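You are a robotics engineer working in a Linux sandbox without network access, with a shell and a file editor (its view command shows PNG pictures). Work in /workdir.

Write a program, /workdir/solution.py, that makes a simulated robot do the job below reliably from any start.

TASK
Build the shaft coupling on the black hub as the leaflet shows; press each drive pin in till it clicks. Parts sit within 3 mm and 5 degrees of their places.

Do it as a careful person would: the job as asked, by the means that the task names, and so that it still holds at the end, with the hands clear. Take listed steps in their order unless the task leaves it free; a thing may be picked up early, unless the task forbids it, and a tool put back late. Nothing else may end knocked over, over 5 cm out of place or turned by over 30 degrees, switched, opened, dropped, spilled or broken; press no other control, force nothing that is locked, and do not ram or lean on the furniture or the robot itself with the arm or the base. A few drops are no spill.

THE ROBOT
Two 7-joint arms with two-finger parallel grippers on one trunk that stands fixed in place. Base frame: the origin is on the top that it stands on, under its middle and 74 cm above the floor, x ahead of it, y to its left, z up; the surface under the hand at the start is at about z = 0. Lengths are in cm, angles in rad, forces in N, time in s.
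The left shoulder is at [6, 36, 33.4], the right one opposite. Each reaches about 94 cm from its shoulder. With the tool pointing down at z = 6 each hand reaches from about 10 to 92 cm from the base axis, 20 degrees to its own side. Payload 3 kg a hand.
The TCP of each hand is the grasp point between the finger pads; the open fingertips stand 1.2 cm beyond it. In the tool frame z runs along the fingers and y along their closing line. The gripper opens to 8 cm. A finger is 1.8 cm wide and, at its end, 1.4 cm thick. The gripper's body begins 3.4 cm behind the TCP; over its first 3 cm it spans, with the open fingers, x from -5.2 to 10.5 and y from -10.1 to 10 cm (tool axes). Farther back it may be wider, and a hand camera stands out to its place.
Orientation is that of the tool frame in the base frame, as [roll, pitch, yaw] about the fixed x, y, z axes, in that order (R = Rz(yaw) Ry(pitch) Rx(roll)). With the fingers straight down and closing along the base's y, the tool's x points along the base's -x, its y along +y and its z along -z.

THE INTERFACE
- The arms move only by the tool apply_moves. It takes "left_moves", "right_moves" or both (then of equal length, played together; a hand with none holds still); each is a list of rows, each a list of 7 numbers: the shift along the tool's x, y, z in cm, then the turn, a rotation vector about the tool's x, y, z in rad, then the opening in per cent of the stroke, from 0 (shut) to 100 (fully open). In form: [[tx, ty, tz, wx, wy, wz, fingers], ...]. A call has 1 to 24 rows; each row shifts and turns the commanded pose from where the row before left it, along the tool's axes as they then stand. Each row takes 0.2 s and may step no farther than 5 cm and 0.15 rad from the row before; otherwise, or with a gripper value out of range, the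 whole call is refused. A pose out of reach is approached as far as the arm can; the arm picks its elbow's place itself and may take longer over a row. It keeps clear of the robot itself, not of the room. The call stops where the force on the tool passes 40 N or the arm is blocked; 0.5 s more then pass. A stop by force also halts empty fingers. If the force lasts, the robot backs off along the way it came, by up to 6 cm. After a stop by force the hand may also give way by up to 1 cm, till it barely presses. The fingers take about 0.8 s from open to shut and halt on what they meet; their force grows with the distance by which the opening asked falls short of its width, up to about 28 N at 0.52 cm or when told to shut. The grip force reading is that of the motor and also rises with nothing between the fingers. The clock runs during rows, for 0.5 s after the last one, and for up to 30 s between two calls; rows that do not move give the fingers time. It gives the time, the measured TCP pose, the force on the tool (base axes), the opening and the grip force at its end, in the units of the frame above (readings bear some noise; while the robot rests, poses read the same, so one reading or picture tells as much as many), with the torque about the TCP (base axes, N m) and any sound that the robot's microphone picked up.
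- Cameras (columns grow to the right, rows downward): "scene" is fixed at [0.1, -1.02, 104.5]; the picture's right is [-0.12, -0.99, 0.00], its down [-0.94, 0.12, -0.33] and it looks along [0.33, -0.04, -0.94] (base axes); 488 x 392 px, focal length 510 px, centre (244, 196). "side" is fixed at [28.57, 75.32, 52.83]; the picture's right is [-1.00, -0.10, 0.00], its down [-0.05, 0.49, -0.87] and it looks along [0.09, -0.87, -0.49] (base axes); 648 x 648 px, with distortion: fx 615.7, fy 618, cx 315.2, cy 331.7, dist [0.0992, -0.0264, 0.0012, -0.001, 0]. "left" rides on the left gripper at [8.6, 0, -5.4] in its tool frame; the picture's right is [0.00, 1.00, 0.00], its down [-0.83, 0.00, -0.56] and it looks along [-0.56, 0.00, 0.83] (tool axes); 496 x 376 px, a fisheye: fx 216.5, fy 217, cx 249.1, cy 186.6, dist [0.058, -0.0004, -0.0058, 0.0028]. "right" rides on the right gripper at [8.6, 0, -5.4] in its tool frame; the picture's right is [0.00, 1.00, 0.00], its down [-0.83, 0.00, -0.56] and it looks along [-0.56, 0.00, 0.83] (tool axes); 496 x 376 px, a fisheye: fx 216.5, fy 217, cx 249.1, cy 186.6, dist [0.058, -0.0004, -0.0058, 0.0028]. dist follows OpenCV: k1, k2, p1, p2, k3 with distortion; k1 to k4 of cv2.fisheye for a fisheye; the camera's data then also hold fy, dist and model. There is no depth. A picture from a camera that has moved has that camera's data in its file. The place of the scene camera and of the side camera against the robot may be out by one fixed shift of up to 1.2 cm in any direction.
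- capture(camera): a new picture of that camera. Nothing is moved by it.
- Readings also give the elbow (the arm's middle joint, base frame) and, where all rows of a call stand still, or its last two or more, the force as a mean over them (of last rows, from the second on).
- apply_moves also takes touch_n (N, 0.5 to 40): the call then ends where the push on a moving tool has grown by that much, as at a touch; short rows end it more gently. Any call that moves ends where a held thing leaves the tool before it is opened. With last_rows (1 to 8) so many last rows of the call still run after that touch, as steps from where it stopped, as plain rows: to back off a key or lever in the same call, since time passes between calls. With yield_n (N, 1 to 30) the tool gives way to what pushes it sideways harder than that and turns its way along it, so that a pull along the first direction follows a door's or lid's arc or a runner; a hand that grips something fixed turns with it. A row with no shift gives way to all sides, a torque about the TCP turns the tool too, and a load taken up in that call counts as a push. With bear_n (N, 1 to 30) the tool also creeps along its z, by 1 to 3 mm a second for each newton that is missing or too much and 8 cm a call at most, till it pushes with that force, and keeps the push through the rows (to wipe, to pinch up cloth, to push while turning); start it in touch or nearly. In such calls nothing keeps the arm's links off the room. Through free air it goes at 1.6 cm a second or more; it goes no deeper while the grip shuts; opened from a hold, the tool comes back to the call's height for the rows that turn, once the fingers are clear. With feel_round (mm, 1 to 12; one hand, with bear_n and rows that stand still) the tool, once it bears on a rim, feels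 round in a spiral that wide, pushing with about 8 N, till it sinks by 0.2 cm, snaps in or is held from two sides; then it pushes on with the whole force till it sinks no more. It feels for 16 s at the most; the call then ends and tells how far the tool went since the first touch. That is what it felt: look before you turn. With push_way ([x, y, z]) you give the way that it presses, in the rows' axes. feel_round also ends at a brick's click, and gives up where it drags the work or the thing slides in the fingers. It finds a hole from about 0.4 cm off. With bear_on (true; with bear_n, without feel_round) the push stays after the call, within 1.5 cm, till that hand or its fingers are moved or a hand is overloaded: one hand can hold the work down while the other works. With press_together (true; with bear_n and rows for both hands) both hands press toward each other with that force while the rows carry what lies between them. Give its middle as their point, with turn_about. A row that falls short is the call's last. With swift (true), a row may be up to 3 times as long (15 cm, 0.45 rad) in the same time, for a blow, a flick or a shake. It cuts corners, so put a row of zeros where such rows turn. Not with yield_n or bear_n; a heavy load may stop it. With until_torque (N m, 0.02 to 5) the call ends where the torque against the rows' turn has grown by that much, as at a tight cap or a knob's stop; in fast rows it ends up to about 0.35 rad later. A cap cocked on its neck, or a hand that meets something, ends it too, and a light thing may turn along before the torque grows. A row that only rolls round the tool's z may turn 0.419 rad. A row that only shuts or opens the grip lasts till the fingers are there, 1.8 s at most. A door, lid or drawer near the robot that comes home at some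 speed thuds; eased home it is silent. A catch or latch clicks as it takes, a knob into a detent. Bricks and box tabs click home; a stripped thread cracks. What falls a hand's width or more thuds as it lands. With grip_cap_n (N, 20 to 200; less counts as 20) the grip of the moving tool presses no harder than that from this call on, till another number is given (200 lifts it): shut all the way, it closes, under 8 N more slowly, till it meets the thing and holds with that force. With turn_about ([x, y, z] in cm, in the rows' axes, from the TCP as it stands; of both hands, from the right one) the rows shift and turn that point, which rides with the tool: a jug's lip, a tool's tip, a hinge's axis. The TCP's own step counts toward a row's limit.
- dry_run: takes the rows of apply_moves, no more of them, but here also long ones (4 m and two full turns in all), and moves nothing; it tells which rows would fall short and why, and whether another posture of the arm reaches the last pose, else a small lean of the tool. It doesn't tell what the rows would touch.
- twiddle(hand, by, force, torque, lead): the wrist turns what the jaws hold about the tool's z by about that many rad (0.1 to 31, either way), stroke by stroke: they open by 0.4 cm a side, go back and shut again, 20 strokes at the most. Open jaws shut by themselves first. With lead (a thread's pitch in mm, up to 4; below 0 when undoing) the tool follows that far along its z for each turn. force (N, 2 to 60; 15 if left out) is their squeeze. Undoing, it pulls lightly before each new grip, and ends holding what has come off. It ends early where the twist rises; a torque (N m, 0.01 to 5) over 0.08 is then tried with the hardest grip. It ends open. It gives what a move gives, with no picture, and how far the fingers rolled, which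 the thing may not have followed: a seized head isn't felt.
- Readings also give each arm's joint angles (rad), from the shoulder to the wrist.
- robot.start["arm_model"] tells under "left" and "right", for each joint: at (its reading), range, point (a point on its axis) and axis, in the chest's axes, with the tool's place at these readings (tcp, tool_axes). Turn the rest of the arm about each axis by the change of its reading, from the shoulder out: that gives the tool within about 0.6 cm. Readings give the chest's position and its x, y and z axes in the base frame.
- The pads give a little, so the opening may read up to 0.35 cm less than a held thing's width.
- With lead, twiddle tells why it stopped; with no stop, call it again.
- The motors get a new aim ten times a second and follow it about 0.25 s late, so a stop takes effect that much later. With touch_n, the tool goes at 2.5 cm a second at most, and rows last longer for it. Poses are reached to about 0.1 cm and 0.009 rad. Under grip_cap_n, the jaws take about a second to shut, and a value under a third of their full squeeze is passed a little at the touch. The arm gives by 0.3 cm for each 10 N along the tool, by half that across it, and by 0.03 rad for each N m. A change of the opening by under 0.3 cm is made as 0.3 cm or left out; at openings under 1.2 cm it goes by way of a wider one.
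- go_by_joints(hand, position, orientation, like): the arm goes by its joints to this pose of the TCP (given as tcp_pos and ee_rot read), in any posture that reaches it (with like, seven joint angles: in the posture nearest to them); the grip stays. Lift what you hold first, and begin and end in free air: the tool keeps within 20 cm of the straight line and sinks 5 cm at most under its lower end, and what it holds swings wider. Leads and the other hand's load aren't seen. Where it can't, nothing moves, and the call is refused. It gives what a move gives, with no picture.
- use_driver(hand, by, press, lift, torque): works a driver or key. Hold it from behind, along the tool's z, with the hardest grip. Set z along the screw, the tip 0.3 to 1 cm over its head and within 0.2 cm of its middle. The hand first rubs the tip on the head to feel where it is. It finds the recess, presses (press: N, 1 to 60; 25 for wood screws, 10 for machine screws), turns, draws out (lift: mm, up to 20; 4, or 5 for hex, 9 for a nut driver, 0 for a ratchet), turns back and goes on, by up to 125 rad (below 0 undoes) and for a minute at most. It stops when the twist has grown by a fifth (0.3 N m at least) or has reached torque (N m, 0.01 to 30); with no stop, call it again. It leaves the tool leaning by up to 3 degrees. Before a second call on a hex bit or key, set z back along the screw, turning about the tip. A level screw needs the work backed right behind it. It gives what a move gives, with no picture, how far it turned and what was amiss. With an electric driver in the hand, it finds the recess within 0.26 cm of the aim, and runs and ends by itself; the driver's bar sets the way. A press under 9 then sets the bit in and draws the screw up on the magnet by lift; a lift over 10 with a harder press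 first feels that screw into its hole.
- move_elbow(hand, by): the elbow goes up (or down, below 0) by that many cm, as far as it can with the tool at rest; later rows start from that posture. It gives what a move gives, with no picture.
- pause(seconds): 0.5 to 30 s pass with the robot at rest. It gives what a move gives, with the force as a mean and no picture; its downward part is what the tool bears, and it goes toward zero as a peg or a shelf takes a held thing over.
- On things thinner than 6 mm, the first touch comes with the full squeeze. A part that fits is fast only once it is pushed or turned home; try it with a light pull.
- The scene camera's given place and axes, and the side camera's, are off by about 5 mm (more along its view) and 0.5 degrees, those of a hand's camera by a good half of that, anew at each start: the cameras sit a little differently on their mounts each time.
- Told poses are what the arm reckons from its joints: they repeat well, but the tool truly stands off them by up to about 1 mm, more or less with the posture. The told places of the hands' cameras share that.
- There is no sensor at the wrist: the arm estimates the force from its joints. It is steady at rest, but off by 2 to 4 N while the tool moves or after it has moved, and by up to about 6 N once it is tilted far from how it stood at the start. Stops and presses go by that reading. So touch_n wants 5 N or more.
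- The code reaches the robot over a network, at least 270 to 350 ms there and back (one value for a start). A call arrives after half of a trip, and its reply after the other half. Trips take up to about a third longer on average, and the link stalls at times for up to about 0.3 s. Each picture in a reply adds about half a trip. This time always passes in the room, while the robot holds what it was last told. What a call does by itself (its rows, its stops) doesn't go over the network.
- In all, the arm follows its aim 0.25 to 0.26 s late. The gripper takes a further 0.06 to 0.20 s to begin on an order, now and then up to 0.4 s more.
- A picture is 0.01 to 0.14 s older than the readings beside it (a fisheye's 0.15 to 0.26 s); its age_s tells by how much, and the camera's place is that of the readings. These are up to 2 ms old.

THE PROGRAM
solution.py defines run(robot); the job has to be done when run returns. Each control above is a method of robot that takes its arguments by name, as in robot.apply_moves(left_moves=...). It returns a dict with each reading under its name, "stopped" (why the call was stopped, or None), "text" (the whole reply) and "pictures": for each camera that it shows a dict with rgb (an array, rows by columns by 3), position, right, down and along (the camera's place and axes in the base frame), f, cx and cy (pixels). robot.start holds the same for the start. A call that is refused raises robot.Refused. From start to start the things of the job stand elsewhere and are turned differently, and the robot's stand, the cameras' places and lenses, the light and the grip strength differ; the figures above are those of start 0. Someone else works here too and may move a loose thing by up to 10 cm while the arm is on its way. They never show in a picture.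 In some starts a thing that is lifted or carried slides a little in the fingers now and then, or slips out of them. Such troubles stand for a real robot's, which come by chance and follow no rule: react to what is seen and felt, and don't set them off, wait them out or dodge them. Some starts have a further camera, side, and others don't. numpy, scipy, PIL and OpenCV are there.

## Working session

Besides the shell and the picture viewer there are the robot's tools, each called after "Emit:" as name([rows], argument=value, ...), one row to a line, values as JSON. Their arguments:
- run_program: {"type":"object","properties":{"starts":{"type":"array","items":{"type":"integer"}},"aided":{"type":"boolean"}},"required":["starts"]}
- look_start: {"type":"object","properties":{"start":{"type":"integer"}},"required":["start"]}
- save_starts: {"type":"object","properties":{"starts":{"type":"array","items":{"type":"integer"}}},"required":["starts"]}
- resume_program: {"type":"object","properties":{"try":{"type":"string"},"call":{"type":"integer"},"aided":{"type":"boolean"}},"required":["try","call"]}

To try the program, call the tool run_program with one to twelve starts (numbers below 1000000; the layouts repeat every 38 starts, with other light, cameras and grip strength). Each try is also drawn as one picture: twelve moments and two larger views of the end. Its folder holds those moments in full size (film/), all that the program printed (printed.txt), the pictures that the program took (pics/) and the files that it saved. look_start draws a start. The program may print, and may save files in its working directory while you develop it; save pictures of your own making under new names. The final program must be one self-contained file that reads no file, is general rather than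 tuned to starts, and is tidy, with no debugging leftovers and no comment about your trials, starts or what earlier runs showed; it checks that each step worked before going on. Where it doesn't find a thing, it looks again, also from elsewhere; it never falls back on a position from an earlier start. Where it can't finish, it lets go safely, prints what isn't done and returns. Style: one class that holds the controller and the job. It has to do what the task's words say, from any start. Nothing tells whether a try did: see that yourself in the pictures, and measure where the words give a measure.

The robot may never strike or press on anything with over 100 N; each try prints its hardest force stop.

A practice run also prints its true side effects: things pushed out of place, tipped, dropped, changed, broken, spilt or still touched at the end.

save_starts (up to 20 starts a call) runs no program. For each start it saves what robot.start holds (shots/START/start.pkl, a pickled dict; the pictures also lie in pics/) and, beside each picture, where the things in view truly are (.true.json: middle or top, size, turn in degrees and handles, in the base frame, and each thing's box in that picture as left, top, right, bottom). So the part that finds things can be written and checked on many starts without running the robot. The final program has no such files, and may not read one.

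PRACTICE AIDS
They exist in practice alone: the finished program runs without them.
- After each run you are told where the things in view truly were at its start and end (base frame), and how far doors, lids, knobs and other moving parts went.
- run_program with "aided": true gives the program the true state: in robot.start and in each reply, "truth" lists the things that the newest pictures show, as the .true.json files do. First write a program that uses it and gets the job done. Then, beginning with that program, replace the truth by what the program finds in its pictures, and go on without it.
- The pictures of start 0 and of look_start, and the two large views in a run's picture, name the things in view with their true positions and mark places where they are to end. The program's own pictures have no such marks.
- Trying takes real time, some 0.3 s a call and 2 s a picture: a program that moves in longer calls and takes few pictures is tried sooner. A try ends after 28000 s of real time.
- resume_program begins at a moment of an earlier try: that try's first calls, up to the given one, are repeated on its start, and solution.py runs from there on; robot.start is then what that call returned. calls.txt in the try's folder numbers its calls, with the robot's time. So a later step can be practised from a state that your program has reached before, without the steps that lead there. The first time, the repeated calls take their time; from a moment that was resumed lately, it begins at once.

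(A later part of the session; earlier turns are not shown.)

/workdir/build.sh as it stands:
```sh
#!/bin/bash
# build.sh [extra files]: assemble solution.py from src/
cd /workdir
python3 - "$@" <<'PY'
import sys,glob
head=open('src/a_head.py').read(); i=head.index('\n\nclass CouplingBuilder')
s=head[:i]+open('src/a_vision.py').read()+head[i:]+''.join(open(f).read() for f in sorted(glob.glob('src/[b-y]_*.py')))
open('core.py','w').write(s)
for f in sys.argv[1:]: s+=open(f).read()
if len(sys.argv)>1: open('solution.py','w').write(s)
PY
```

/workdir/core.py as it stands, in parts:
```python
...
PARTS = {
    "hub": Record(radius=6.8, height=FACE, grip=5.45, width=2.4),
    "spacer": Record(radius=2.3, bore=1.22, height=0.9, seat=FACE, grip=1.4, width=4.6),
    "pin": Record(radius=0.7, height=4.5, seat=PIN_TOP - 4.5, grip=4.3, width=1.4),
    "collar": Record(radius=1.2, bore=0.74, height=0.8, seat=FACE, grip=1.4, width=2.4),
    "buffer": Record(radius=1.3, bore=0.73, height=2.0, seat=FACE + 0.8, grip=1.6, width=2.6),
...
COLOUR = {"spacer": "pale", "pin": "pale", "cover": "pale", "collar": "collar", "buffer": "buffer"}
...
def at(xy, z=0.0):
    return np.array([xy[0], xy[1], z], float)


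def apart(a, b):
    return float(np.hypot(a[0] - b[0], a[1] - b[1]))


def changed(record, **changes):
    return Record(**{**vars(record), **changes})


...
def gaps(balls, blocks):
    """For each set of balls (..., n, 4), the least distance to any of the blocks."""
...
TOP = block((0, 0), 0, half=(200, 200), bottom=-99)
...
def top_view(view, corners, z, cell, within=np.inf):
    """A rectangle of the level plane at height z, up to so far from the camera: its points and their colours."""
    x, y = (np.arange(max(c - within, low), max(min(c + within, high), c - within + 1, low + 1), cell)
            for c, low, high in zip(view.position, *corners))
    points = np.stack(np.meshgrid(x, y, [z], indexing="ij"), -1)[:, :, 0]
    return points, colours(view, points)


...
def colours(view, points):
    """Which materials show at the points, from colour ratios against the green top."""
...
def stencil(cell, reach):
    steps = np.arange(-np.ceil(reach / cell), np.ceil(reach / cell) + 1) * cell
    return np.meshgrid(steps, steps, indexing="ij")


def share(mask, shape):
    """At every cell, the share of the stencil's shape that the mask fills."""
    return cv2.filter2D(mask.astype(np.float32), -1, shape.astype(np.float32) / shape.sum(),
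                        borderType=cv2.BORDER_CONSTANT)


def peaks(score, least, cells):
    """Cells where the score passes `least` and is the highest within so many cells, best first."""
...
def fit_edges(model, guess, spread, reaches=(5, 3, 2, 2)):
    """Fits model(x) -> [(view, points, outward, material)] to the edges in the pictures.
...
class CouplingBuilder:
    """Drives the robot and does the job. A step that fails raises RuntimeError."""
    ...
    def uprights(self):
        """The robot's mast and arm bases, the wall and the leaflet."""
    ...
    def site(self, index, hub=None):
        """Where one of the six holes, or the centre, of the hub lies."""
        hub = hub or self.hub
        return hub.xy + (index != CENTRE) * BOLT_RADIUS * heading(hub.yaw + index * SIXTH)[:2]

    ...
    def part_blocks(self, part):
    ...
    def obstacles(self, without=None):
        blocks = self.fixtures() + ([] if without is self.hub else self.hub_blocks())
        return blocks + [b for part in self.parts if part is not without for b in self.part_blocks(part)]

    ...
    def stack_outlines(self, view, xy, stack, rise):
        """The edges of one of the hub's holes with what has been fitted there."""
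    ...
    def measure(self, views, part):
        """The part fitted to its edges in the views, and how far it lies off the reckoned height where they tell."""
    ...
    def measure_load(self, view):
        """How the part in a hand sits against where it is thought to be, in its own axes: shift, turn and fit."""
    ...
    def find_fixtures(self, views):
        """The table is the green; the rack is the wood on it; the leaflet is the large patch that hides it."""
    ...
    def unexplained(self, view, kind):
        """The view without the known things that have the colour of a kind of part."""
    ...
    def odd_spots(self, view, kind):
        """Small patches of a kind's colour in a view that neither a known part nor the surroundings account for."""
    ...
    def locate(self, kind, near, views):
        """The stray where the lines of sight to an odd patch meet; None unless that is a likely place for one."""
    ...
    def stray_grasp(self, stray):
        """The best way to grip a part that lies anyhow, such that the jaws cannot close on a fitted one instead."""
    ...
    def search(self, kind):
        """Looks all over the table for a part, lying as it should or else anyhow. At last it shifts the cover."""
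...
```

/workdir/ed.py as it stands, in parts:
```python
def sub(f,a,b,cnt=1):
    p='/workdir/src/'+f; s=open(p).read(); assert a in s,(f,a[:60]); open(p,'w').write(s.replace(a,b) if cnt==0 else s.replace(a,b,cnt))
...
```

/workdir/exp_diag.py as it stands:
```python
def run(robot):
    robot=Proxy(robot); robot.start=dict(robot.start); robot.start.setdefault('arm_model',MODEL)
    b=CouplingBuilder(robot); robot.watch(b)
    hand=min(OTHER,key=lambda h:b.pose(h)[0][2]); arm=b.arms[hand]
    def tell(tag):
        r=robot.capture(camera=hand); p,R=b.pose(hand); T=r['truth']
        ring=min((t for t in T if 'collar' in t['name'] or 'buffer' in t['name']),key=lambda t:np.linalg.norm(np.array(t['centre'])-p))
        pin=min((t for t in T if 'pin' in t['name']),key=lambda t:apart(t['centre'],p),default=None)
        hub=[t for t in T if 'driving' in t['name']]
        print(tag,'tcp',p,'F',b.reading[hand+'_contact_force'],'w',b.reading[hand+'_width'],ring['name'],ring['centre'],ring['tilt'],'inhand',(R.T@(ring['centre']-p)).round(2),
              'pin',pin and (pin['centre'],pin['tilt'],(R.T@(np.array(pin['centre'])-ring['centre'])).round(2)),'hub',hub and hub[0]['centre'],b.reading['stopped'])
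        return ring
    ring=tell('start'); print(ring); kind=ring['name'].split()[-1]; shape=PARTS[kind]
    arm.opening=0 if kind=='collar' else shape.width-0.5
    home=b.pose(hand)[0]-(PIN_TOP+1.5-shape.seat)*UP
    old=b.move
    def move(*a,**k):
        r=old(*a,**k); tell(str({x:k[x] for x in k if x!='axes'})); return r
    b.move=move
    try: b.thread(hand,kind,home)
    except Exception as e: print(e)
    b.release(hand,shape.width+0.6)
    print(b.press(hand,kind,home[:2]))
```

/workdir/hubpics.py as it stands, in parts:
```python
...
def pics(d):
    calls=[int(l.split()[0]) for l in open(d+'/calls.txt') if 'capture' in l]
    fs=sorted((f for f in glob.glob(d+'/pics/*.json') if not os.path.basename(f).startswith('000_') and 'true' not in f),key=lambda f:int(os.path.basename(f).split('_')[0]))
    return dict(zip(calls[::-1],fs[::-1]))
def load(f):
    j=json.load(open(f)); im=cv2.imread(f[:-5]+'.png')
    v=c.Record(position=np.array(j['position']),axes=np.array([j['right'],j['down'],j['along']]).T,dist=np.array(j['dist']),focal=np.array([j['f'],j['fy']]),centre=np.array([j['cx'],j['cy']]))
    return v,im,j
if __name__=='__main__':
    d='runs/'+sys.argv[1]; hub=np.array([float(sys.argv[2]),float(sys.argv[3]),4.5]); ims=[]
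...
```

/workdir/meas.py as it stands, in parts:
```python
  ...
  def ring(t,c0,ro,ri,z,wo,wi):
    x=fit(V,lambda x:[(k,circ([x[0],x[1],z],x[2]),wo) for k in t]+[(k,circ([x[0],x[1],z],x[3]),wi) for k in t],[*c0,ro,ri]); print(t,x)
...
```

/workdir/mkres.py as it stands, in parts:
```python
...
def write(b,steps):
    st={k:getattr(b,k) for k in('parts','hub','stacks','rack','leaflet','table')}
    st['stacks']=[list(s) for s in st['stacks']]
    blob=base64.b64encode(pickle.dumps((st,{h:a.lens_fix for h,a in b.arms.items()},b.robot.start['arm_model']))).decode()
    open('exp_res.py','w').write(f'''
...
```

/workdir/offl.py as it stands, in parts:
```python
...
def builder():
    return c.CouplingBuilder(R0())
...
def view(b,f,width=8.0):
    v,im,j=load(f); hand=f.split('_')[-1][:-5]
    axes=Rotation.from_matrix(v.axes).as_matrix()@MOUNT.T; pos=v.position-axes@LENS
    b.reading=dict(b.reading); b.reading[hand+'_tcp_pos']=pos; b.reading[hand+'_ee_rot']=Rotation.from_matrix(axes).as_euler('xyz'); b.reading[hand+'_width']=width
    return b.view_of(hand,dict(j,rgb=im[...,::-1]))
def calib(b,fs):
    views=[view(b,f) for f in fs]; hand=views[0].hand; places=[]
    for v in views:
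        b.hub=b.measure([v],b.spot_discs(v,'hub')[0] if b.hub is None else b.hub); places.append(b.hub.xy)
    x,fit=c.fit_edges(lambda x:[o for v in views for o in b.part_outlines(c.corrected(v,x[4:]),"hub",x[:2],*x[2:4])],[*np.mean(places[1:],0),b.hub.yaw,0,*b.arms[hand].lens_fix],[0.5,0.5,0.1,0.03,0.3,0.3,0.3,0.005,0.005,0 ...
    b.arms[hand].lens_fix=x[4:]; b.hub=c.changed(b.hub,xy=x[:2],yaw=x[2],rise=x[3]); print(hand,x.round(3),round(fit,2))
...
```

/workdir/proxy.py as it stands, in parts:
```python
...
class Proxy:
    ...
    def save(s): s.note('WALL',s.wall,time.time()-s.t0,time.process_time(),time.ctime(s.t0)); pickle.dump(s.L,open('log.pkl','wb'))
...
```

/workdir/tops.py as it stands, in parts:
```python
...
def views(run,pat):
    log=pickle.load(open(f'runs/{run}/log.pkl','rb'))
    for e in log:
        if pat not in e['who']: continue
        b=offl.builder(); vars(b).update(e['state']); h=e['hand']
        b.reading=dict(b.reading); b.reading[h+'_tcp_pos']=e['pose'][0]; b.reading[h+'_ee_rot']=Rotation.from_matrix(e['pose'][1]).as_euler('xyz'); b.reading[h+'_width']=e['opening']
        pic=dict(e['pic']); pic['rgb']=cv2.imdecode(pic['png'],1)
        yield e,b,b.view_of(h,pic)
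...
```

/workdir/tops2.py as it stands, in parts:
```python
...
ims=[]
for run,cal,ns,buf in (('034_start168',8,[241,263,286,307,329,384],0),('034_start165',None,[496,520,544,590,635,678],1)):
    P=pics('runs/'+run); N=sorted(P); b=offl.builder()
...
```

View /workdir/v/a.png

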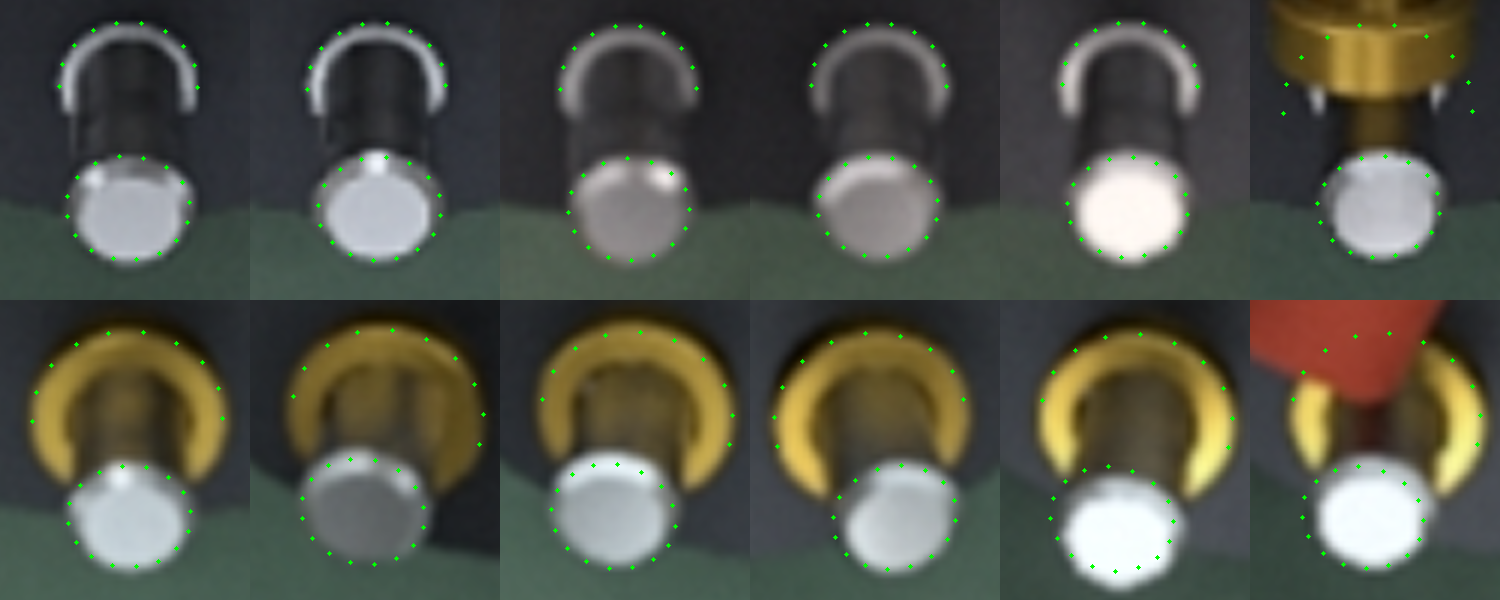

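```bash
cd /workdir; sed -n 590,608p runs/034_start165/calls.txt | awk '{printf "%s:%s ",$1,$2}'; python3 - <<'EOF'
s=open('/workdir/exp_diag.py').read()
i=s.index("        print(tag"); j=s.index("        return ring")
s=s[:i]+"""        print(tag[:22],p,b.reading[hand+'_contact_force'],b.reading[hand+'_width'],b.reading[hand+'_grip_force'],ring['centre'],ring['tilt'],(R.T@(ring['centre']-p)).round(2),round(b.reading['time_s']),[l[-60:] for l in b.reading['text'].split('\\n') if 'first touch' in l],(b.reading['stopped'] or '')[30:75])
"""+s[j:]
s=s.replace("print(ring); ","")
open('/workdir/exp_diag.py','w').write(s)
EOF
./build.sh proxy.py model.py exp_diag.py; python3 -c "import solution"
```

```text
590:1322.8 591:1325.0 592:1326.2 593:1329.1 594:1336.9 595:1344.5 596:1346.2 597:1347.4 598:1348.6 599:1350.4 600:1351.4 601:1352.8 602:1354.8 603:1356.3 604:1357.7 605:1359.2 606:1360.2 607:1361.2 608:1364.6 
```

Emit:
resume_program(try="034_start165", call=636, aided=true)

```text
start 165: the program ran to its end; ended at 1513 s after 23 calls; force stops 2, the hardest at 40 N; side effects: none; picture: runs/036_start165/film.png
truly, at the start (base frame, cm): driving hub middle [16.1, 8.6, 2.7], turned 132.0 degrees; brass collar middle [45.7, 28.3, 0.4], turned -88.0 degrees; rubber buffer middle [34.8, 7.0, 1.0], turned -173.0 degrees; brass collar middle [30.1, 4.6, 0.4], turned -70.0 degrees; rubber buffer middle [22.6, -7.9, 1.0], turned -168.0 degrees; brass collar middle [12.3, 24.8, 0.4], turned 74.0 degrees; rubber buffer middle [15.1, -21.8, 1.0], turned -9.0 degrees; brass collar middle [18.1, 25.0, 0.4], turned -17.0 degrees; rubber buffer middle [35.7, 16.4, 1.0], turned 112.0 degrees; brass collar middle [42.8, 2.0, 0.4], turned 174.0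 degrees; rubber buffer middle [26.8, -22.6, 1.0], turned -124.0 degrees; brass collar middle [35.3, 43.1, 0.4], turned 160.0 degrees; rubber buffer middle [13.1, -11.3, 1.0], turned -146.0 degrees; nylon spacer middle [40.9, 9.7, 0.5], turned 159.0 degrees; driven hub middle [34.4, -9.0, 2.3], turned -90.0 degrees; drive pin middle [42.3, 33.2, 0.7], turned 162.0 degrees
truly, at the end (base frame, cm): driving hub middle [20.4, 7.6, 2.7], turned 138.0 degrees; brass collar middle [16.6, 20.8, 0.4], turned 114.0 degrees; rubber buffer middle [24.8, 9.1, 4.8], turned -1.0 degrees; brass collar middle [26.7, 0.7, 0.4], turned -60.0 degrees; rubber buffer middle [21.3, 12.2, 4.8], turned -175.0 degrees; brass collar middle [19.4, 3.1, 4.2], turned -137.0 degrees; rubber buffer middle [15.1, -21.8, 1.0], turned -9.0 degrees; brass collar middle [15.6, 7.5, 4.2], turned 131.0 degrees; rubber buffer middle [17.5, 10.8, 7.1], turned -178.0 degrees; brass collar middle [25.1, 18.3, 0.4], turned -51.0 degrees; rubber buffer middle [26.8, -22.6, 1.0], turned -124.0 degrees; brass collar middle [23.9, 4.5, 4.2], turned -79.0 degrees; rubber buffer middle [17.3, 5.2, 5.1], turned 52.0 degrees; nylon spacer middle [20.4, 7.7, 4.3], turned 40.0 degrees; driven hub middle [34.4, -9.0, 2.3], turned -90.0 degrees; drive pin middle [16.9, 10.8, 4.6], turned 159.0 degrees
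start [16.12  6.57  9.97] [-0.9, 1.1, 0.3] 2.11 0.1 [17.3, 5.3, 5.1] 90 [-0.13  1.71  4.88] 1454 [] 
{'step': 0.5, 'touch_n [16.09  6.53  9.  ] [-0.8, -0.2, 0.3] 2.11 0.2 [17.3, 5.3, 5.1] 90 [-0.08  1.71  3.91] 1456 [] 
{'step': 0.1, 'touch_n [16.08  6.57  7.72] [-2.0, 0.7, 1.6] 2.11 0.1 [17.3, 5.3, 5.1] 90 [-0.1   1.75  2.62] 1460 [] 
{'step': 0.2, 'touch_n [16.08  6.6   7.48] [-1.3, 1.4, 1.8] 2.11 0.0 [17.3, 5.3, 5.0] 90 [-0.12  1.77  2.49] 1463 []  the force on the tool changed by as much as 
{'rest': 4, 'bear_n':  [15.87  6.98  7.4 ] [-4.7, 1.2, 4.1] 2.08 0.1 [15.6, 7.5, 4.2] 0 [ 0.22 -0.58  3.19] 1480 ['e right tool went since the first touch: [-0.19, 0.39, 0.02]']  the force on the tool passed its limit at 40
{'rest': 4, 'bear_n':  [15.27  7.36  7.25] [-2.2, -0.8, 8.3] 2.12 0.4 [15.6, 7.5, 4.2] 0 [0.34 0.04 3.05] 1498 [' right tool went since the first touch: [-0.59, 0.35, -0.07]'] 
{'rest': 2} [15.28  7.35  7.38] [-1.0, 1.0, 3.9] 3.2 0.1 [15.6, 7.5, 4.2] 0 [0.33 0.01 3.18] 1501 [] 
{'step': 2.5, 'may_fal [15.23  7.34 10.28] [-2.0, 0.2, -0.3] 3.2 0.1 [17.5, 10.8, 7.1] 38 [ 4.07 -0.76  3.17] 1502 [] 
{} [15.24  7.36 10.26] [-2.1, 0.1, -0.2] 1.9 0.1 [17.5, 10.8, 7.1] 38 [ 4.05 -0.75  3.15] 1504 [] 
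{'step': 0.5, 'touch_n [16.12  6.48  8.34] [-2.0, 0.0, 3.3] 1.9 0.0 [17.3, 5.2, 5.1] 90 [-0.15  1.63  3.29] 1506 [] 
{'step': 0.15, 'touch_ [16.12  6.57  7.25] [-2.2, -1.3, 8.4] 1.92 0.4 [17.3, 5.2, 4.9] 90 [-0.22  1.71  2.41] 1511 [] : the force on the tool changed by as much as
{'step': 2.5, 'may_fal [16.09  6.59 10.31] [-1.3, 1.0, -0.8] 1.9 0.1 [17.5, 10.8, 7.1] 38 [ 4.05 -1.9   3.16] 1512 [] 
-0.5499999999999998
```

```bash
cd /workdir; ./build.sh; cat > det.py <<'EOF'
import pickle,os,numpy as np,cv2,core as c,offl
from hubpics import pics
def setup(run,cal):
    P=pics('runs/'+run); N=sorted(P); b=offl.builder()
    if os.path.exists(run+'.pkl'):
        st,fix=pickle.load(open(run+'.pkl','rb')); vars(b).update(st)
        for h in fix: b.arms[h].lens_fix=fix[h]
        return b,P
    i=[i for i,n in enumerate(N) if n>cal][0]
    offl.calib(b,[P[n] for n in N[i:i+4]]); offl.calib(b,[P[n] for n in N[i+4:i+8]])
    b.find_fixtures([offl.view(b,P[n]) for n in N[:8]])
    pickle.dump(({k:getattr(b,k) for k in('hub','rack','leaflet','table')},{h:a.lens_fix for h,a in b.arms.items()}),open(run+'.pkl','wb'))
    return b,P
def state(b,xy,yaw,kinds):
    b.hub=c.changed(b.hub,xy=np.array(xy),yaw=np.radians(yaw)); b.stacks=[['pin','collar','buffer'][:k] for k in kinds]+[['spacer']]
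def scores(b,v,kind):
    cell=.25; points,seen=c.top_view(b.unexplained(v,kind),b.table,2.5,cell,v.position[2])
    mask,r=getattr(seen,c.COLOUR[kind]),np.hypot(*c.stencil(cell,5.5))
    score=c.share(mask,r<c.PARTS[kind].radius)-3*c.share(mask,(r>4)&(r<5.5))
    return [(points[i,j,:2].round(1).tolist(),round(s,2)) for i,j,s in c.peaks(score,.04,4/cell) if c.apart(points[i,j],b.hub.xy)<10]
if __name__=='__main__':
    b,P=setup('034_start168',23)
    for n in sorted(P):
        if not 329<=n<=480: continue
        state(b,(31.87,-2.93),-31.8,[2,2,2,2,1 if n<390 else 2,1]); v=offl.view(b,P[n])
        if c.apart(v.position,b.hub.xy)<v.position[2]: print(n,v.position.round(),scores(b,v,'collar'),len(b.odd_spots(v,'collar')))
    b,P=setup('034_start165',53)
    for n in sorted(P):
        if not 617<=n<=790: continue
        if n<680: state(b,(20.45,7.9),17,[3,3,3,2,2,2])
        elif n<705: state(b,(20.3,7.8),17,[3,3,3,3,2,2])
        else: state(b,(20.25,7.75),17,[3,3,3,3,3,2])
        v=offl.view(b,P[n])
        if c.apart(v.position,b.hub.xy)<v.position[2]: print(n,v.position.round(),scores(b,v,'buffer'),len(b.odd_spots(v,'buffer')))
EOF
python3 det.py 2>&1 | cut -c1-150
```

```text
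left [ 3.2086e+01 -2.9150e+00 -5.2500e-01 -6.3000e-02 -1.7700e-01  3.0000e-02
 -6.0000e-03 -7.0000e-03  0.0000e+00  1.0000e-03] 0.83
right [ 3.2035e+01 -2.9360e+00 -5.1600e-01 -5.0000e-03  9.6000e-02  5.0000e-03
 -1.5700e-01 -7.0000e-03  6.0000e-03 -2.0000e-03] 0.91
329 [35. -1. 19.] [] 1
350 [36. -1. 22.] [([27.8, -5.0], 0.94)] 1
366 [36. -1. 21.] [([27.8, -5.1], 0.97)] 1
384 [35. -1. 18.] [([27.8, -4.9], 1.0)] 2
399 [ 45. -14.  40.] [] 0
403 [ 28. -42.  40.] [] 0
405 [ 20. -14.  40.] [([29.5, -3.6], 0.29)] 0
408 [20. 14. 40.] [] 0
410 [45. 14. 40.] [] 0
417 [32. -3. 32.] [([28.4, -4.5], 0.07)] 0
419 [34. -8. 32.] [([28.6, -4.1], 0.17)] 0
421 [14. -8. 32.] [([30.5, -3.9], 0.48)] 1
426 [ 24. -26.  32.] [] 0
428 [ 44. -28.  32.] [] 0
440 [34.  8. 32.] [] 0
442 [14.  8. 32.] [] 0
447 [24. 26. 32.] [] 0
461 [32. -3. 21.] [([28.7, -4.5], 0.09)] 0
464 [26. -9. 19.] [([29.7, -3.4], 0.58)] 1
466 [37. -6. 19.] [([27.4, -3.8], 0.19)] 0
468 [29.  3. 19.] [([29.1, -6.0], 0.2)] 0
470 [ 35. -29.  27.] [] 0
left [ 2.0016e+01  8.3820e+00  2.8300e-01 -1.1400e-01 -2.0000e-01  2.6200e-01
 -3.9800e-01 -5.0000e-03  1.0000e-03  2.0000e-03] 0.92
right [ 2.0063e+01  8.4580e+00  2.9100e-01  7.7000e-02 -7.6000e-02 -6.2000e-02
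 -1.3000e-01 -1.0000e-03  5.0000e-03 -5.0000e-03] 0.91
617 [23. 11. 21.] [] 1
635 [23. 11. 19.] [] 1
678 [23. 11. 19.] [([15.7, 7.6], 1.0)] 2
702 [19. 11. 19.] [([16.7, 8.1], 0.55)] 2
716 [ 45. -14.  40.] [([13.4, 9.9], 0.04)] 0
722 [ 20. -14.  40.] [] 0
725 [20. 14. 40.] [([17.0, 8.1], 0.35)] 1
727 [45. 14. 40.] [([15.1, 8.4], 0.21)] 0
731 [28. 42. 40.] [] 0
733 [20.  7. 32.] [([16.8, 8.5], 0.55)] 1
736 [34. -8. 32.] [([15.5, 9.6], 0.16)] 0
738 [14. -8. 32.] [] 0
741 [  2. -18.  32.] [] 0
757 [34.  8. 32.] [([15.5, 8.7], 0.46)] 1
759 [14.  8. 32.] [([17.5, 8.5], 0.62)] 1
762 [ 2. 18. 32.] [] 0
764 [24. 26. 32.] [] 0
766 [44. 28. 32.] [] 0
778 [17.  7. 21.] [([17.4, 8.6], 0.71)] 1
780 [15. 15. 19.] [([17.9, 6.6], 0.43)] 1
783 [12.  3. 19.] [([19.2, 9.9], 0.54)] 1
785 [24.  7. 19.] [([15.1, 8.9], 0.64)] 1
```

```bash
cd /workdir; grep -c LOCATE runs/*/out.txt | grep -v ":0" | tr '\n' ' '; sed -n 36,60p src/f_x_stray.py; grep -n "def check_seat" -A24 src/f_handle.py | grep -n "note"; grep -n "note(" src/g_job.py src/f_x_stray.py | grep robot | cut -c1-150
```

```text
runs/022_start0/out.txt:18 runs/022_start28/out.txt:1 runs/022_start3/out.txt:18 runs/022_start31/out.txt:21 runs/022_start32/out.txt:4 runs/022_start33/out.txt:8 runs/022_start34/out.txt:11 runs/022_start35/out.txt:7 runs/022_start36/out.txt:17 runs/022_start37/out.txt:12 runs/022_start4/out.txt:6 runs/022_start7/out.txt:7 runs/023_start47/out.txt:5 runs/023_start49/out.txt:69 runs/023_start56/out.txt:9 runs/023_start69/out.txt:14 runs/023_start71/out.txt:1 runs/023_start72/out.txt:12 runs/023_start74/out.txt:55 runs/023_start75/out.txt:4 runs/023_start76/out.txt:6 runs/023_start80/out.txt:1 runs/024_start104/out.txt:1         return views

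    def locate(self, kind, near, views):
        """The stray where the lines of sight to an odd patch meet; None unless that is a likely place for one."""
        cell, stray = 0.2, Record(kind=kind)
        sideways = np.arange(-6, 6, cell)
        points = at(near) + np.stack(np.meshgrid(sideways, sideways, np.arange(cell / 2, 9, cell), indexing="ij"), -1)
        votes = np.mean([getattr(colours(self.unexplained(view, kind), points.reshape(len(points), -1, 3)),
                                 COLOUR[kind]) for view in views], 0).reshape(points.shape[:3])
        balls = np.insert(points[..., None, :], 3, 0.0, -1)
        free = (gaps(balls, self.rack + self.part_blocks(self.hub)) > 0) & (gaps(balls, self.uprights()) > 1)
        solid = (votes > 0.7) & free & self.on_table(points[..., :2], 1)
        density = gaussian_filter(solid * votes, 0.5 / cell, mode="constant")
        if density.max() < 0.22:
            return None
        middle = points.reshape(-1, 3)[density.argmax()]
        body = points[solid & (np.linalg.norm(points - middle, axis=-1) < 2 * self.span(stray) + 0.4)]
        x, y, z = body.mean(0) - 0.3 * UP
        spread, ways = np.linalg.eigh(np.cov(body[:, :2].T))
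        long = spread[1] > 2.5 * spread[0]
        reach = PIN.height if kind == "pin" and not long else self.span(stray) + 0.5  # of a standing pin, the top shows
        rests = gaps(np.array([[x, y, z, reach]]), self.obstacles()[len(self.uprights()):] + [TOP]) < 0
        self.robot.note("LOCATE", kind, near.round(1), round(density.max(), 2), len(body), np.round([x, y, z], 2), rests, self.robot.fitted(kind, body.mean(0)))
        return (changed(stray, xy=np.array([x, y]), z=z, yaw=np.arctan2(ways[1, 1], ways[0, 1]), long=long)
                if rests else None)
8:188-        self.robot.note("SHOWS", kind, index, self.clicked, round(proud, 2), self.robot.fitted(kind, self.site(index)))
src/g_job.py:122:                self.robot.note("TROUBLE", trouble)
src/f_x_stray.py:58:        self.robot.note("LOCATE", kind, near.round(1), round(density.max(), 2), len(body), np.round([x, y, z], 2), rests, self.rob
src/f_x_stray.py:126:                self.robot.note("DRAG", part.kind, part.xy.round(2), round(top, 2), way.round(2), tilt, ahead, hand)
```

```bash
cd /workdir; cp core.py core_old.py; python3 - <<'EOF'
from ed import sub
sub('f_x_stray.py','''        votes = np.mean([getattr(colours(self.unexplained(view, kind), points.reshape(len(points), -1, 3)),
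                                 COLOUR[kind]) for view in views], 0).reshape(points.shape[:3])
        balls = np.insert(points[..., None, :], 3, 0.0, -1)
        free = (gaps(balls, self.rack + self.part_blocks(self.hub)) > 0) & (gaps(balls, self.uprights()) > 1)
''','''        shown, odd = ([getattr(colours(view, points.reshape(len(points), -1, 3)), COLOUR[kind]) for view in some]
                      for some in (views, [self.unexplained(view, kind) for view in views]))
        votes = (np.any(odd, 0) * (0.75 * np.mean(shown, 0) + 0.25 * np.mean(odd, 0))).reshape(points.shape[:3])
        balls, things = np.insert(points[..., None, :], 3, 0.0, -1), self.obstacles()[len(self.uprights()):]
        free = (gaps(balls, things) > 0) & (gaps(balls, self.uprights()) > 1)
''')
sub('f_x_stray.py','''self.obstacles()[len(self.uprights()):] + [TOP]) < 0''','''things + [TOP]) < 0''')
EOF
./build.sh; cat > loc.py <<'EOF'
import pickle,sys,glob,re,numpy as np,cv2,core as c,core_old as o,offl,det,tops
from multiprocessing import Pool
class R(offl.R0):
    def note(s,*a):
        if a[0]=='LOCATE': s.d=a[3]
    def fitted(s,*a): pass
def both(b,kind,near,views):
    out=[]
    for m in (o,c):
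        b.robot=R(); b.robot.d=0; s=m.CouplingBuilder.locate(b,kind,near,views); out.append((s and np.r_[s.xy,s.z],b.robot.d))
    return out
def job(run):
    T=open(f'runs/{run}/out.txt').read().split('\n'); res=[]; groups=[]; last=None
    for e,b,v in tops.views(run,'look_round'):
        if last is None or e['n']-last>5 or len(groups[-1])==4: groups.append([])
        groups[-1].append((e,b,v)); last=e['n']
    seen=set()
    for g in groups:
        e,b,_=g[-1]; i=next(k for k,l in enumerate(T) if l.startswith(f"{e['n']} ")); l=next((l for l in T[i:i+6] if l.startswith('LOCATE')),None)
        if not l or not e['truth']: continue
        kind=l.split()[1]; near=np.array(re.search(r'\[(.*?)\]',l).group(1).split(),float)
        if c.apart(near,b.hub.xy)>11 or (kind,*np.round(near/2)) in seen: continue
        seen.add((kind,*np.round(near/2)))
        r=both(b,kind,near,[x[2] for x in g]); tr=[np.array(t['centre']) for x in g for t in x[0]['truth'] if kind in t['name']]
        f=lambda p:'None' if p is None else str(np.round(min((t-p for t in tr),key=np.linalg.norm),1)) if tr else 'phantom'
        res.append(f"{run} {e['n']} {kind} {sum(map(len,b.stacks))} z{'' if r[1][0] is None else round(r[1][0][2],1)} old {f(r[0][0])} {r[0][1]} new {f(r[1][0])} {r[1][1]}")
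    return res
if __name__=='__main__':
    b,P=det.setup('034_start168',23); det.state(b,(31.87,-2.93),-31.8,[2,2,2,2,2,1])
    print(both(b,'collar',np.array([30.5,-3.9,2.5]),[offl.view(b,P[n]) for n in (461,464,466,468)]),'true 29 -4.4 5')
    b,P=det.setup('034_start165',53); det.state(b,(20.25,7.75),17,[3,3,3,3,3,2])
    print(both(b,'buffer',np.array([17,8.1,2.5]),[offl.view(b,P[n]) for n in (778,780,783,785)]),'true 17 8.6 5.1')
    with Pool(6) as p:
        for r in p.map(job,[f.split('/')[1] for f in sorted(glob.glob('runs/02[23]_*/log.pkl'))]): [print(x) for x in r]
EOF
time python3 loc.py 2>&1 | cut -c1-170
```

```text
[(None, 0), (array([29.11256281, -4.23919598,  5.02361809]), np.float64(0.43))] true 29 -4.4 5
[(array([17.51506352,  8.31415608,  5.48130672]), np.float64(0.53)), (array([17.11015567,  8.49451446,  5.21630838]), np.float64(0.76))] true 17 8.6 5.1
023_start47 517 buffer 15 z5.3 old [0.2 0.1 0.4] 0.79 new [0.1 0.  0.2] 0.88
023_start47 539 buffer 15 z5.2 old [0.1 0.1 0.3] 0.8 new [0.  0.  0.2] 0.89
023_start49 425 pin 6 z old None 0 new None 0
023_start49 524 pin 6 z old None 0 new None 0
023_start49 728 pin 6 z old None 0 new None 0
023_start49 1571 pin 6 z old None 0 new None 0
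023_start56 423 collar 7 z4.6 old [ 0.1 -0.  -0.4] 0.42 new [ 0.1 -0.  -0.4] 0.42
023_start56 645 collar 10 z4.6 old [0.2 0.2 0.3] 0.39 new [ 0.2 -0.   0.1] 0.39
023_start56 901 buffer 17 z5.0 old [0.1 0.  0.1] 0.96 new [0.1 0.  0.1] 0.96
023_start56 925 buffer 17 z5.0 old [0.2 0.  0.1] 0.96 new [0.2 0.  0.1] 0.96
023_start56 949 buffer 17 z5.0 old [0.1 0.  0.1] 0.95 new [0.1 0.  0.1] 0.95
023_start69 72 spacer 0 z5.1 old [-0.2 -0.3  0.1] 0.74 new [-0.1 -0.4 -0. ] 0.78
023_start69 162 pin 1 z4.5 old [ 0.9 -0.8  0.2] 0.64 new [ 0.6 -0.6  0. ] 0.68
023_start69 339 pin 5 z7.6 old [ 2.3 -2.3 -2.9] 0.24 new [ 2.1 -2.2 -3. ] 0.44
023_start69 853 buffer 18 z5.4 old [-0.  -0.   0.4] 0.86 new [-0.   0.   0.2] 0.85
023_start69 874 buffer 18 z5.3 old [ 0.  -0.   0.3] 0.88 new [-0.  -0.   0.1] 0.86
023_start69 958 buffer 18 z5.1 old [0.1 0.2 0.1] 0.8 new [0.1 0.1 0.1] 0.89
023_start72 67 spacer 0 z4.0 old [-0.5 -0.4  0.4] 0.74 new [-0.3 -0.3  0.3] 0.74
023_start72 825 buffer 16 z5.0 old [ 0.4 -0.2  0.2] 0.78 new [0.3 0.  0.1] 0.89
023_start75 140 pin 1 z old [14.2 -4.  -6.8] 0.35 new None 0.46
023_start75 390 pin 6 z4.5 old [ 0.5 -4.9  0.1] 0.7 new [ 0.7 -4.9  0.1] 0.71
023_start75 688 buffer 14 z4.9 old [ 0.1 -0.1 -0.1] 0.76 new [ 0.1 -0.1 -0.1] 0.76
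023_start76 255 pin 6 z5.2 old [ 1.4 -1.2  0.2] 0.53 new [ 1.8 -0.8 -0.6] 0.62
023_start76 298 pin 6 z4.7 old [ 0.5 -2.   0.2] 0.6 new [ 0.9 -1.5 -0.1] 0.63
023_start76 481 collar 10 z4.4 old [ 0.  0. -0.] 0.28 new [ 0.2 -0.  -0.2] 0.31
023_start80 68 spacer 0 z4.2 old [0.2 0.7 0.1] 0.69 new [0.2 0.6 0.1] 0.69
real	0m22.380s
user	0m34.285s
sys	0m4.323s
```

```bash
cd /workdir; cat > fp.py <<'EOF'
import glob,numpy as np,core as c,tops,det,offl
from multiprocessing import Pool
def job(run):
    out={k:[] for k in('pin','collar','buffer')}
    for e,b,v in tops.views(run,'fit/'):
        if b.hub is None or c.apart(v.position,b.hub.xy)>v.position[2]-4 or b.arms[e['hand']].load and 'hub' not in e['who']: continue
        n=sum(map(len,b.stacks)); k='pin' if n<7 else 'collar' if n<13 else 'buffer'
        if 'hub' in e['who']: b.hub=b.measure([v],b.hub)
        out[k].append((max([s for p,s in det.scores(b,v,k) if c.apart(p,b.hub.xy)<7.5],default=0),e['n']))
    return run,{k:(len(x),[y for y in sorted(x)[-3:] if y[0]]) for k,x in out.items()}
if __name__=='__main__':
    with Pool(6) as p:
        for r in p.map(job,[f.split('/')[1] for f in sorted(glob.glob('runs/033_*/log.pkl'))]): print(*r)
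    def show(b,tag,kind,p):
        g=b.stray_grasp(c.Record(kind=kind,xy=np.array(p[:2]),z=p[2],yaw=0.,long=False)); print(tag,g and (g.hand,round(g.turn,2),g.tilt,g.opening,g.offset.round(2),round(g.cost,1)))
    b,P=det.setup('034_start168',23)
    det.state(b,(31.87,-2.93),-31.8,[2,2,2,2,1,1]); show(b,'168 free','collar',(29.0,-4.4,5.0))
    det.state(b,(31.87,-2.93),-31.8,[2,2,2,2,2,1]); show(b,'168 trapped','collar',(29.11,-4.24,5.02))
    b,P=det.setup('034_start165',53)
    det.state(b,(20.4,7.85),17,[3,3,3,2,2,2]); show(b,'165 free','buffer',(16.9,7.9,5.3))
    for k in ([3,3,3,3,3,2],[3,3,2,3,3,2],[3,3,3,2,3,2],[3,3,2,2,3,2]):
        det.state(b,(20.25,7.75),17,k); show(b,f'165 {k}','buffer',(17.11,8.49,5.2))
EOF
time python3 fp.py | cut -c1-200
```

```text
033_start147 {'pin': (8, [(0.19, 271), (0.36, 117), (1.0, 225)]), 'collar': (7, []), 'buffer': (8, [])}
033_start148 {'pin': (7, [(0.67, 131), (0.99, 176), (1.0, 219)]), 'collar': (7, []), 'buffer': (7, [])}
033_start149 {'pin': (9, [(0.6, 105), (0.77, 50), (0.81, 170)]), 'collar': (6, []), 'buffer': (9, [])}
033_start150 {'pin': (9, [(0.93, 185), (0.95, 274), (0.99, 230)]), 'collar': (7, []), 'buffer': (7, [])}
033_start151 {'pin': (7, [(0.05, 157), (0.1, 80), (0.38, 203)]), 'collar': (6, []), 'buffer': (7, [])}
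033_start152 {'pin': (9, [(0.05, 98), (0.1, 53)]), 'collar': (7, []), 'buffer': (7, [])}
033_start154 {'pin': (17, [(0.47, 154), (0.52, 101), (0.56, 299)]), 'collar': (6, []), 'buffer': (9, [])}
033_start155 {'pin': (7, [(0.19, 329), (0.36, 143), (1.0, 240)]), 'collar': (7, []), 'buffer': (8, [])}
033_start156 {'pin': (7, [(0.65, 50), (0.81, 191), (0.82, 80)]), 'collar': (6, []), 'buffer': (7, [])}
033_start157 {'pin': (9, [(0.95, 320), (0.97, 184), (0.98, 228)]), 'collar': (7, []), 'buffer': (7, [])}
033_start158 {'pin': (8, [(0.14, 106), (0.19, 342), (1.0, 261)]), 'collar': (6, []), 'buffer': (7, [])}
033_start173 {'pin': (9, [(0.18, 81), (0.6, 284), (0.62, 115)]), 'collar': (6, []), 'buffer': (8, [])}
168 free ('left', np.float64(2.88), 0.0, 4.2, array([ 0.  , -0.  ,  6.05]), np.float64(5.6))
168 trapped ('left', np.float64(2.88), 0.0, 4.2, array([ 0.  , -0.  ,  6.07]), np.float64(5.5))
165 free ('right', np.float64(7.33), 0.3, 4.4, array([-0.2 , -0.34,  6.56]), np.float64(7.0))
165 [3, 3, 3, 3, 3, 2] None
165 [3, 3, 2, 3, 3, 2] None
165 [3, 3, 3, 2, 3, 2] ('left', np.float64(7.33), 0.6, 4.4, array([-0.46, -0.8 ,  6.55]), np.float64(9.1))
165 [3, 3, 2, 2, 3, 2] ('left', np.float64(7.33), 0.6, 4.4, array([-0.46, -0.8 ,  6.55]), np.float64(9.1))
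real	0m41.924s
user	1m8.192s
sys	0m1.619s
```

```bash
cd /workdir; cat > dev.py <<'EOF'
import glob,re,numpy as np,core as c,tops,loc
from multiprocessing import Pool
def job(run):
    L=open(f'runs/{run}/out.txt').read().split('\n'); rows=[]; V=[]
    for e,b,v in tops.views(run,'seat/look_at_hub'):
        load=b.arms[e['hand']].load
        if load.kind not in('collar','buffer'): continue
        hub=b.hub=b.measure([v],b.hub); i=next(i for i in range(6) if load.kind not in b.stacks[i]); s=b.site(i)
        if load.kind=='collar': V.append((b,v))
        x,fit=c.fit_edges(lambda x:[b.stack_outlines(v,x,['pin'],hub.rise)[0]],s,[.1,.1],(4,3,2))
        d=(v.tool[1].T@c.at(x-s))[:2]; sh,_,lf=b.measure_load(v)
        k=next(k for k,l in enumerate(L) if l.startswith(f"{e['n']} ")); k=next(j for j in range(k,len(L)) if L[j].startswith('SHORT'))
        short=np.array(re.search(r'\[(.*?)\]',L[k]).group(1).split(),float); j=k+1
        while 'thread' in L[j]: j+=1
        P=lambda s:np.array(re.search(r'\[(.*?)\]',s).group(1).split(','),float)
        t=float(L[j-1].split()[1])-float(L[k-1].split()[1]) if j>k+1 else 0
        went=(v.tool[1].T@(P(L[j-1])-P(L[k-1])+short))[:2] if j>k+1 else (v.tool[1].T@short)[:2]
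        rows.append([load.kind=='buffer',*d,fit,t,*went,*(load.axes@sh),e['hand']=='left',int(run[-3:])])
    ph=[loc.both(V[-1][0],'pin',c.at(V[-1][0].hub.xy,2.5),[v for _,v in sub])[1] for sub in (V[:4],V[-4:],V[::2]+V[-1:])]
    return rows,ph
if __name__=='__main__':
    with Pool(6) as p: R=p.map(job,[f.split('/')[1] for f in sorted(glob.glob('runs/033_*/log.pkl'))])
    print('phantoms',[x for r in R for x in r[1] if x[0] is not None])
    A=np.array([x for r in R for x in r[0]],float); np.save('dev.npy',A)
    for k in(0,1):
        a=A[A[:,0]==k]; D=np.hypot(a[:,1],a[:,2]); print('kind',k,'rms',a[:,1:3].std(0).round(3),a[:,1:3].mean(0).round(3),'fit',np.percentile(a[:,3],[5,50]).round(2))
        for lo,hi in((0,.04),(.04,.07),(.07,.1),(.1,1)):
            m=(D>=lo)&(D<hi); print('  dev',lo,hi,m.sum(),'felt',(a[m,4]>0).mean().round(2),'time',a[m,4].mean().round(1))
        print('  corr went~dev',np.corrcoef(a[:,1],a[:,5])[0,1].round(2),np.corrcoef(a[:,2],a[:,6])[0,1].round(2),'went x~load x,z',np.corrcoef(a[:,7],a[:,5])[0,1].round(2),np.corrcoef(a[:,9],a[:,5])[0,1].round(2),'went y~load y',np.corrcoef(a[:,8],a[:,6])[0,1].round(2),a[:,7:10].std(0).round(3))
EOF
time python3 dev.py
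```

```text
phantoms [(array([24.18012097,  4.5011495 ,  1.85317726]), np.float64(0.45)), (array([24.19646434,  8.06991204,  4.90666667]), np.float64(0.27))]
kind 0 rms [0.054 0.034] [0.019 0.001] fit [0.53 0.73]
  dev 0 0.04 25 felt 0.24 time 1.1
  dev 0.04 0.07 28 felt 0.32 time 2.5
  dev 0.07 0.1 16 felt 0.5 time 3.8
  dev 0.1 1 3 felt 0.67 time 4.3
  corr went~dev 0.01 0.18 went x~load x,z -0.38 -0.39 went y~load y -0.49 [0.091 0.078 0.095]
kind 1 rms [0.047 0.038] [0.035 0.006] fit [0.54 0.74]
  dev 0 0.04 26 felt 1.0 time 5.3
  dev 0.04 0.07 24 felt 1.0 time 6.0
  dev 0.07 0.1 12 felt 1.0 time 9.1
  dev 0.1 1 10 felt 1.0 time 7.1
  corr went~dev 0.13 -0.08 went x~load x,z -0.03 -0.4 went y~load y -0.52 [0.035 0.079 0.096]
real	0m25.997s
user	0m48.130s
sys	0m0.974s
```

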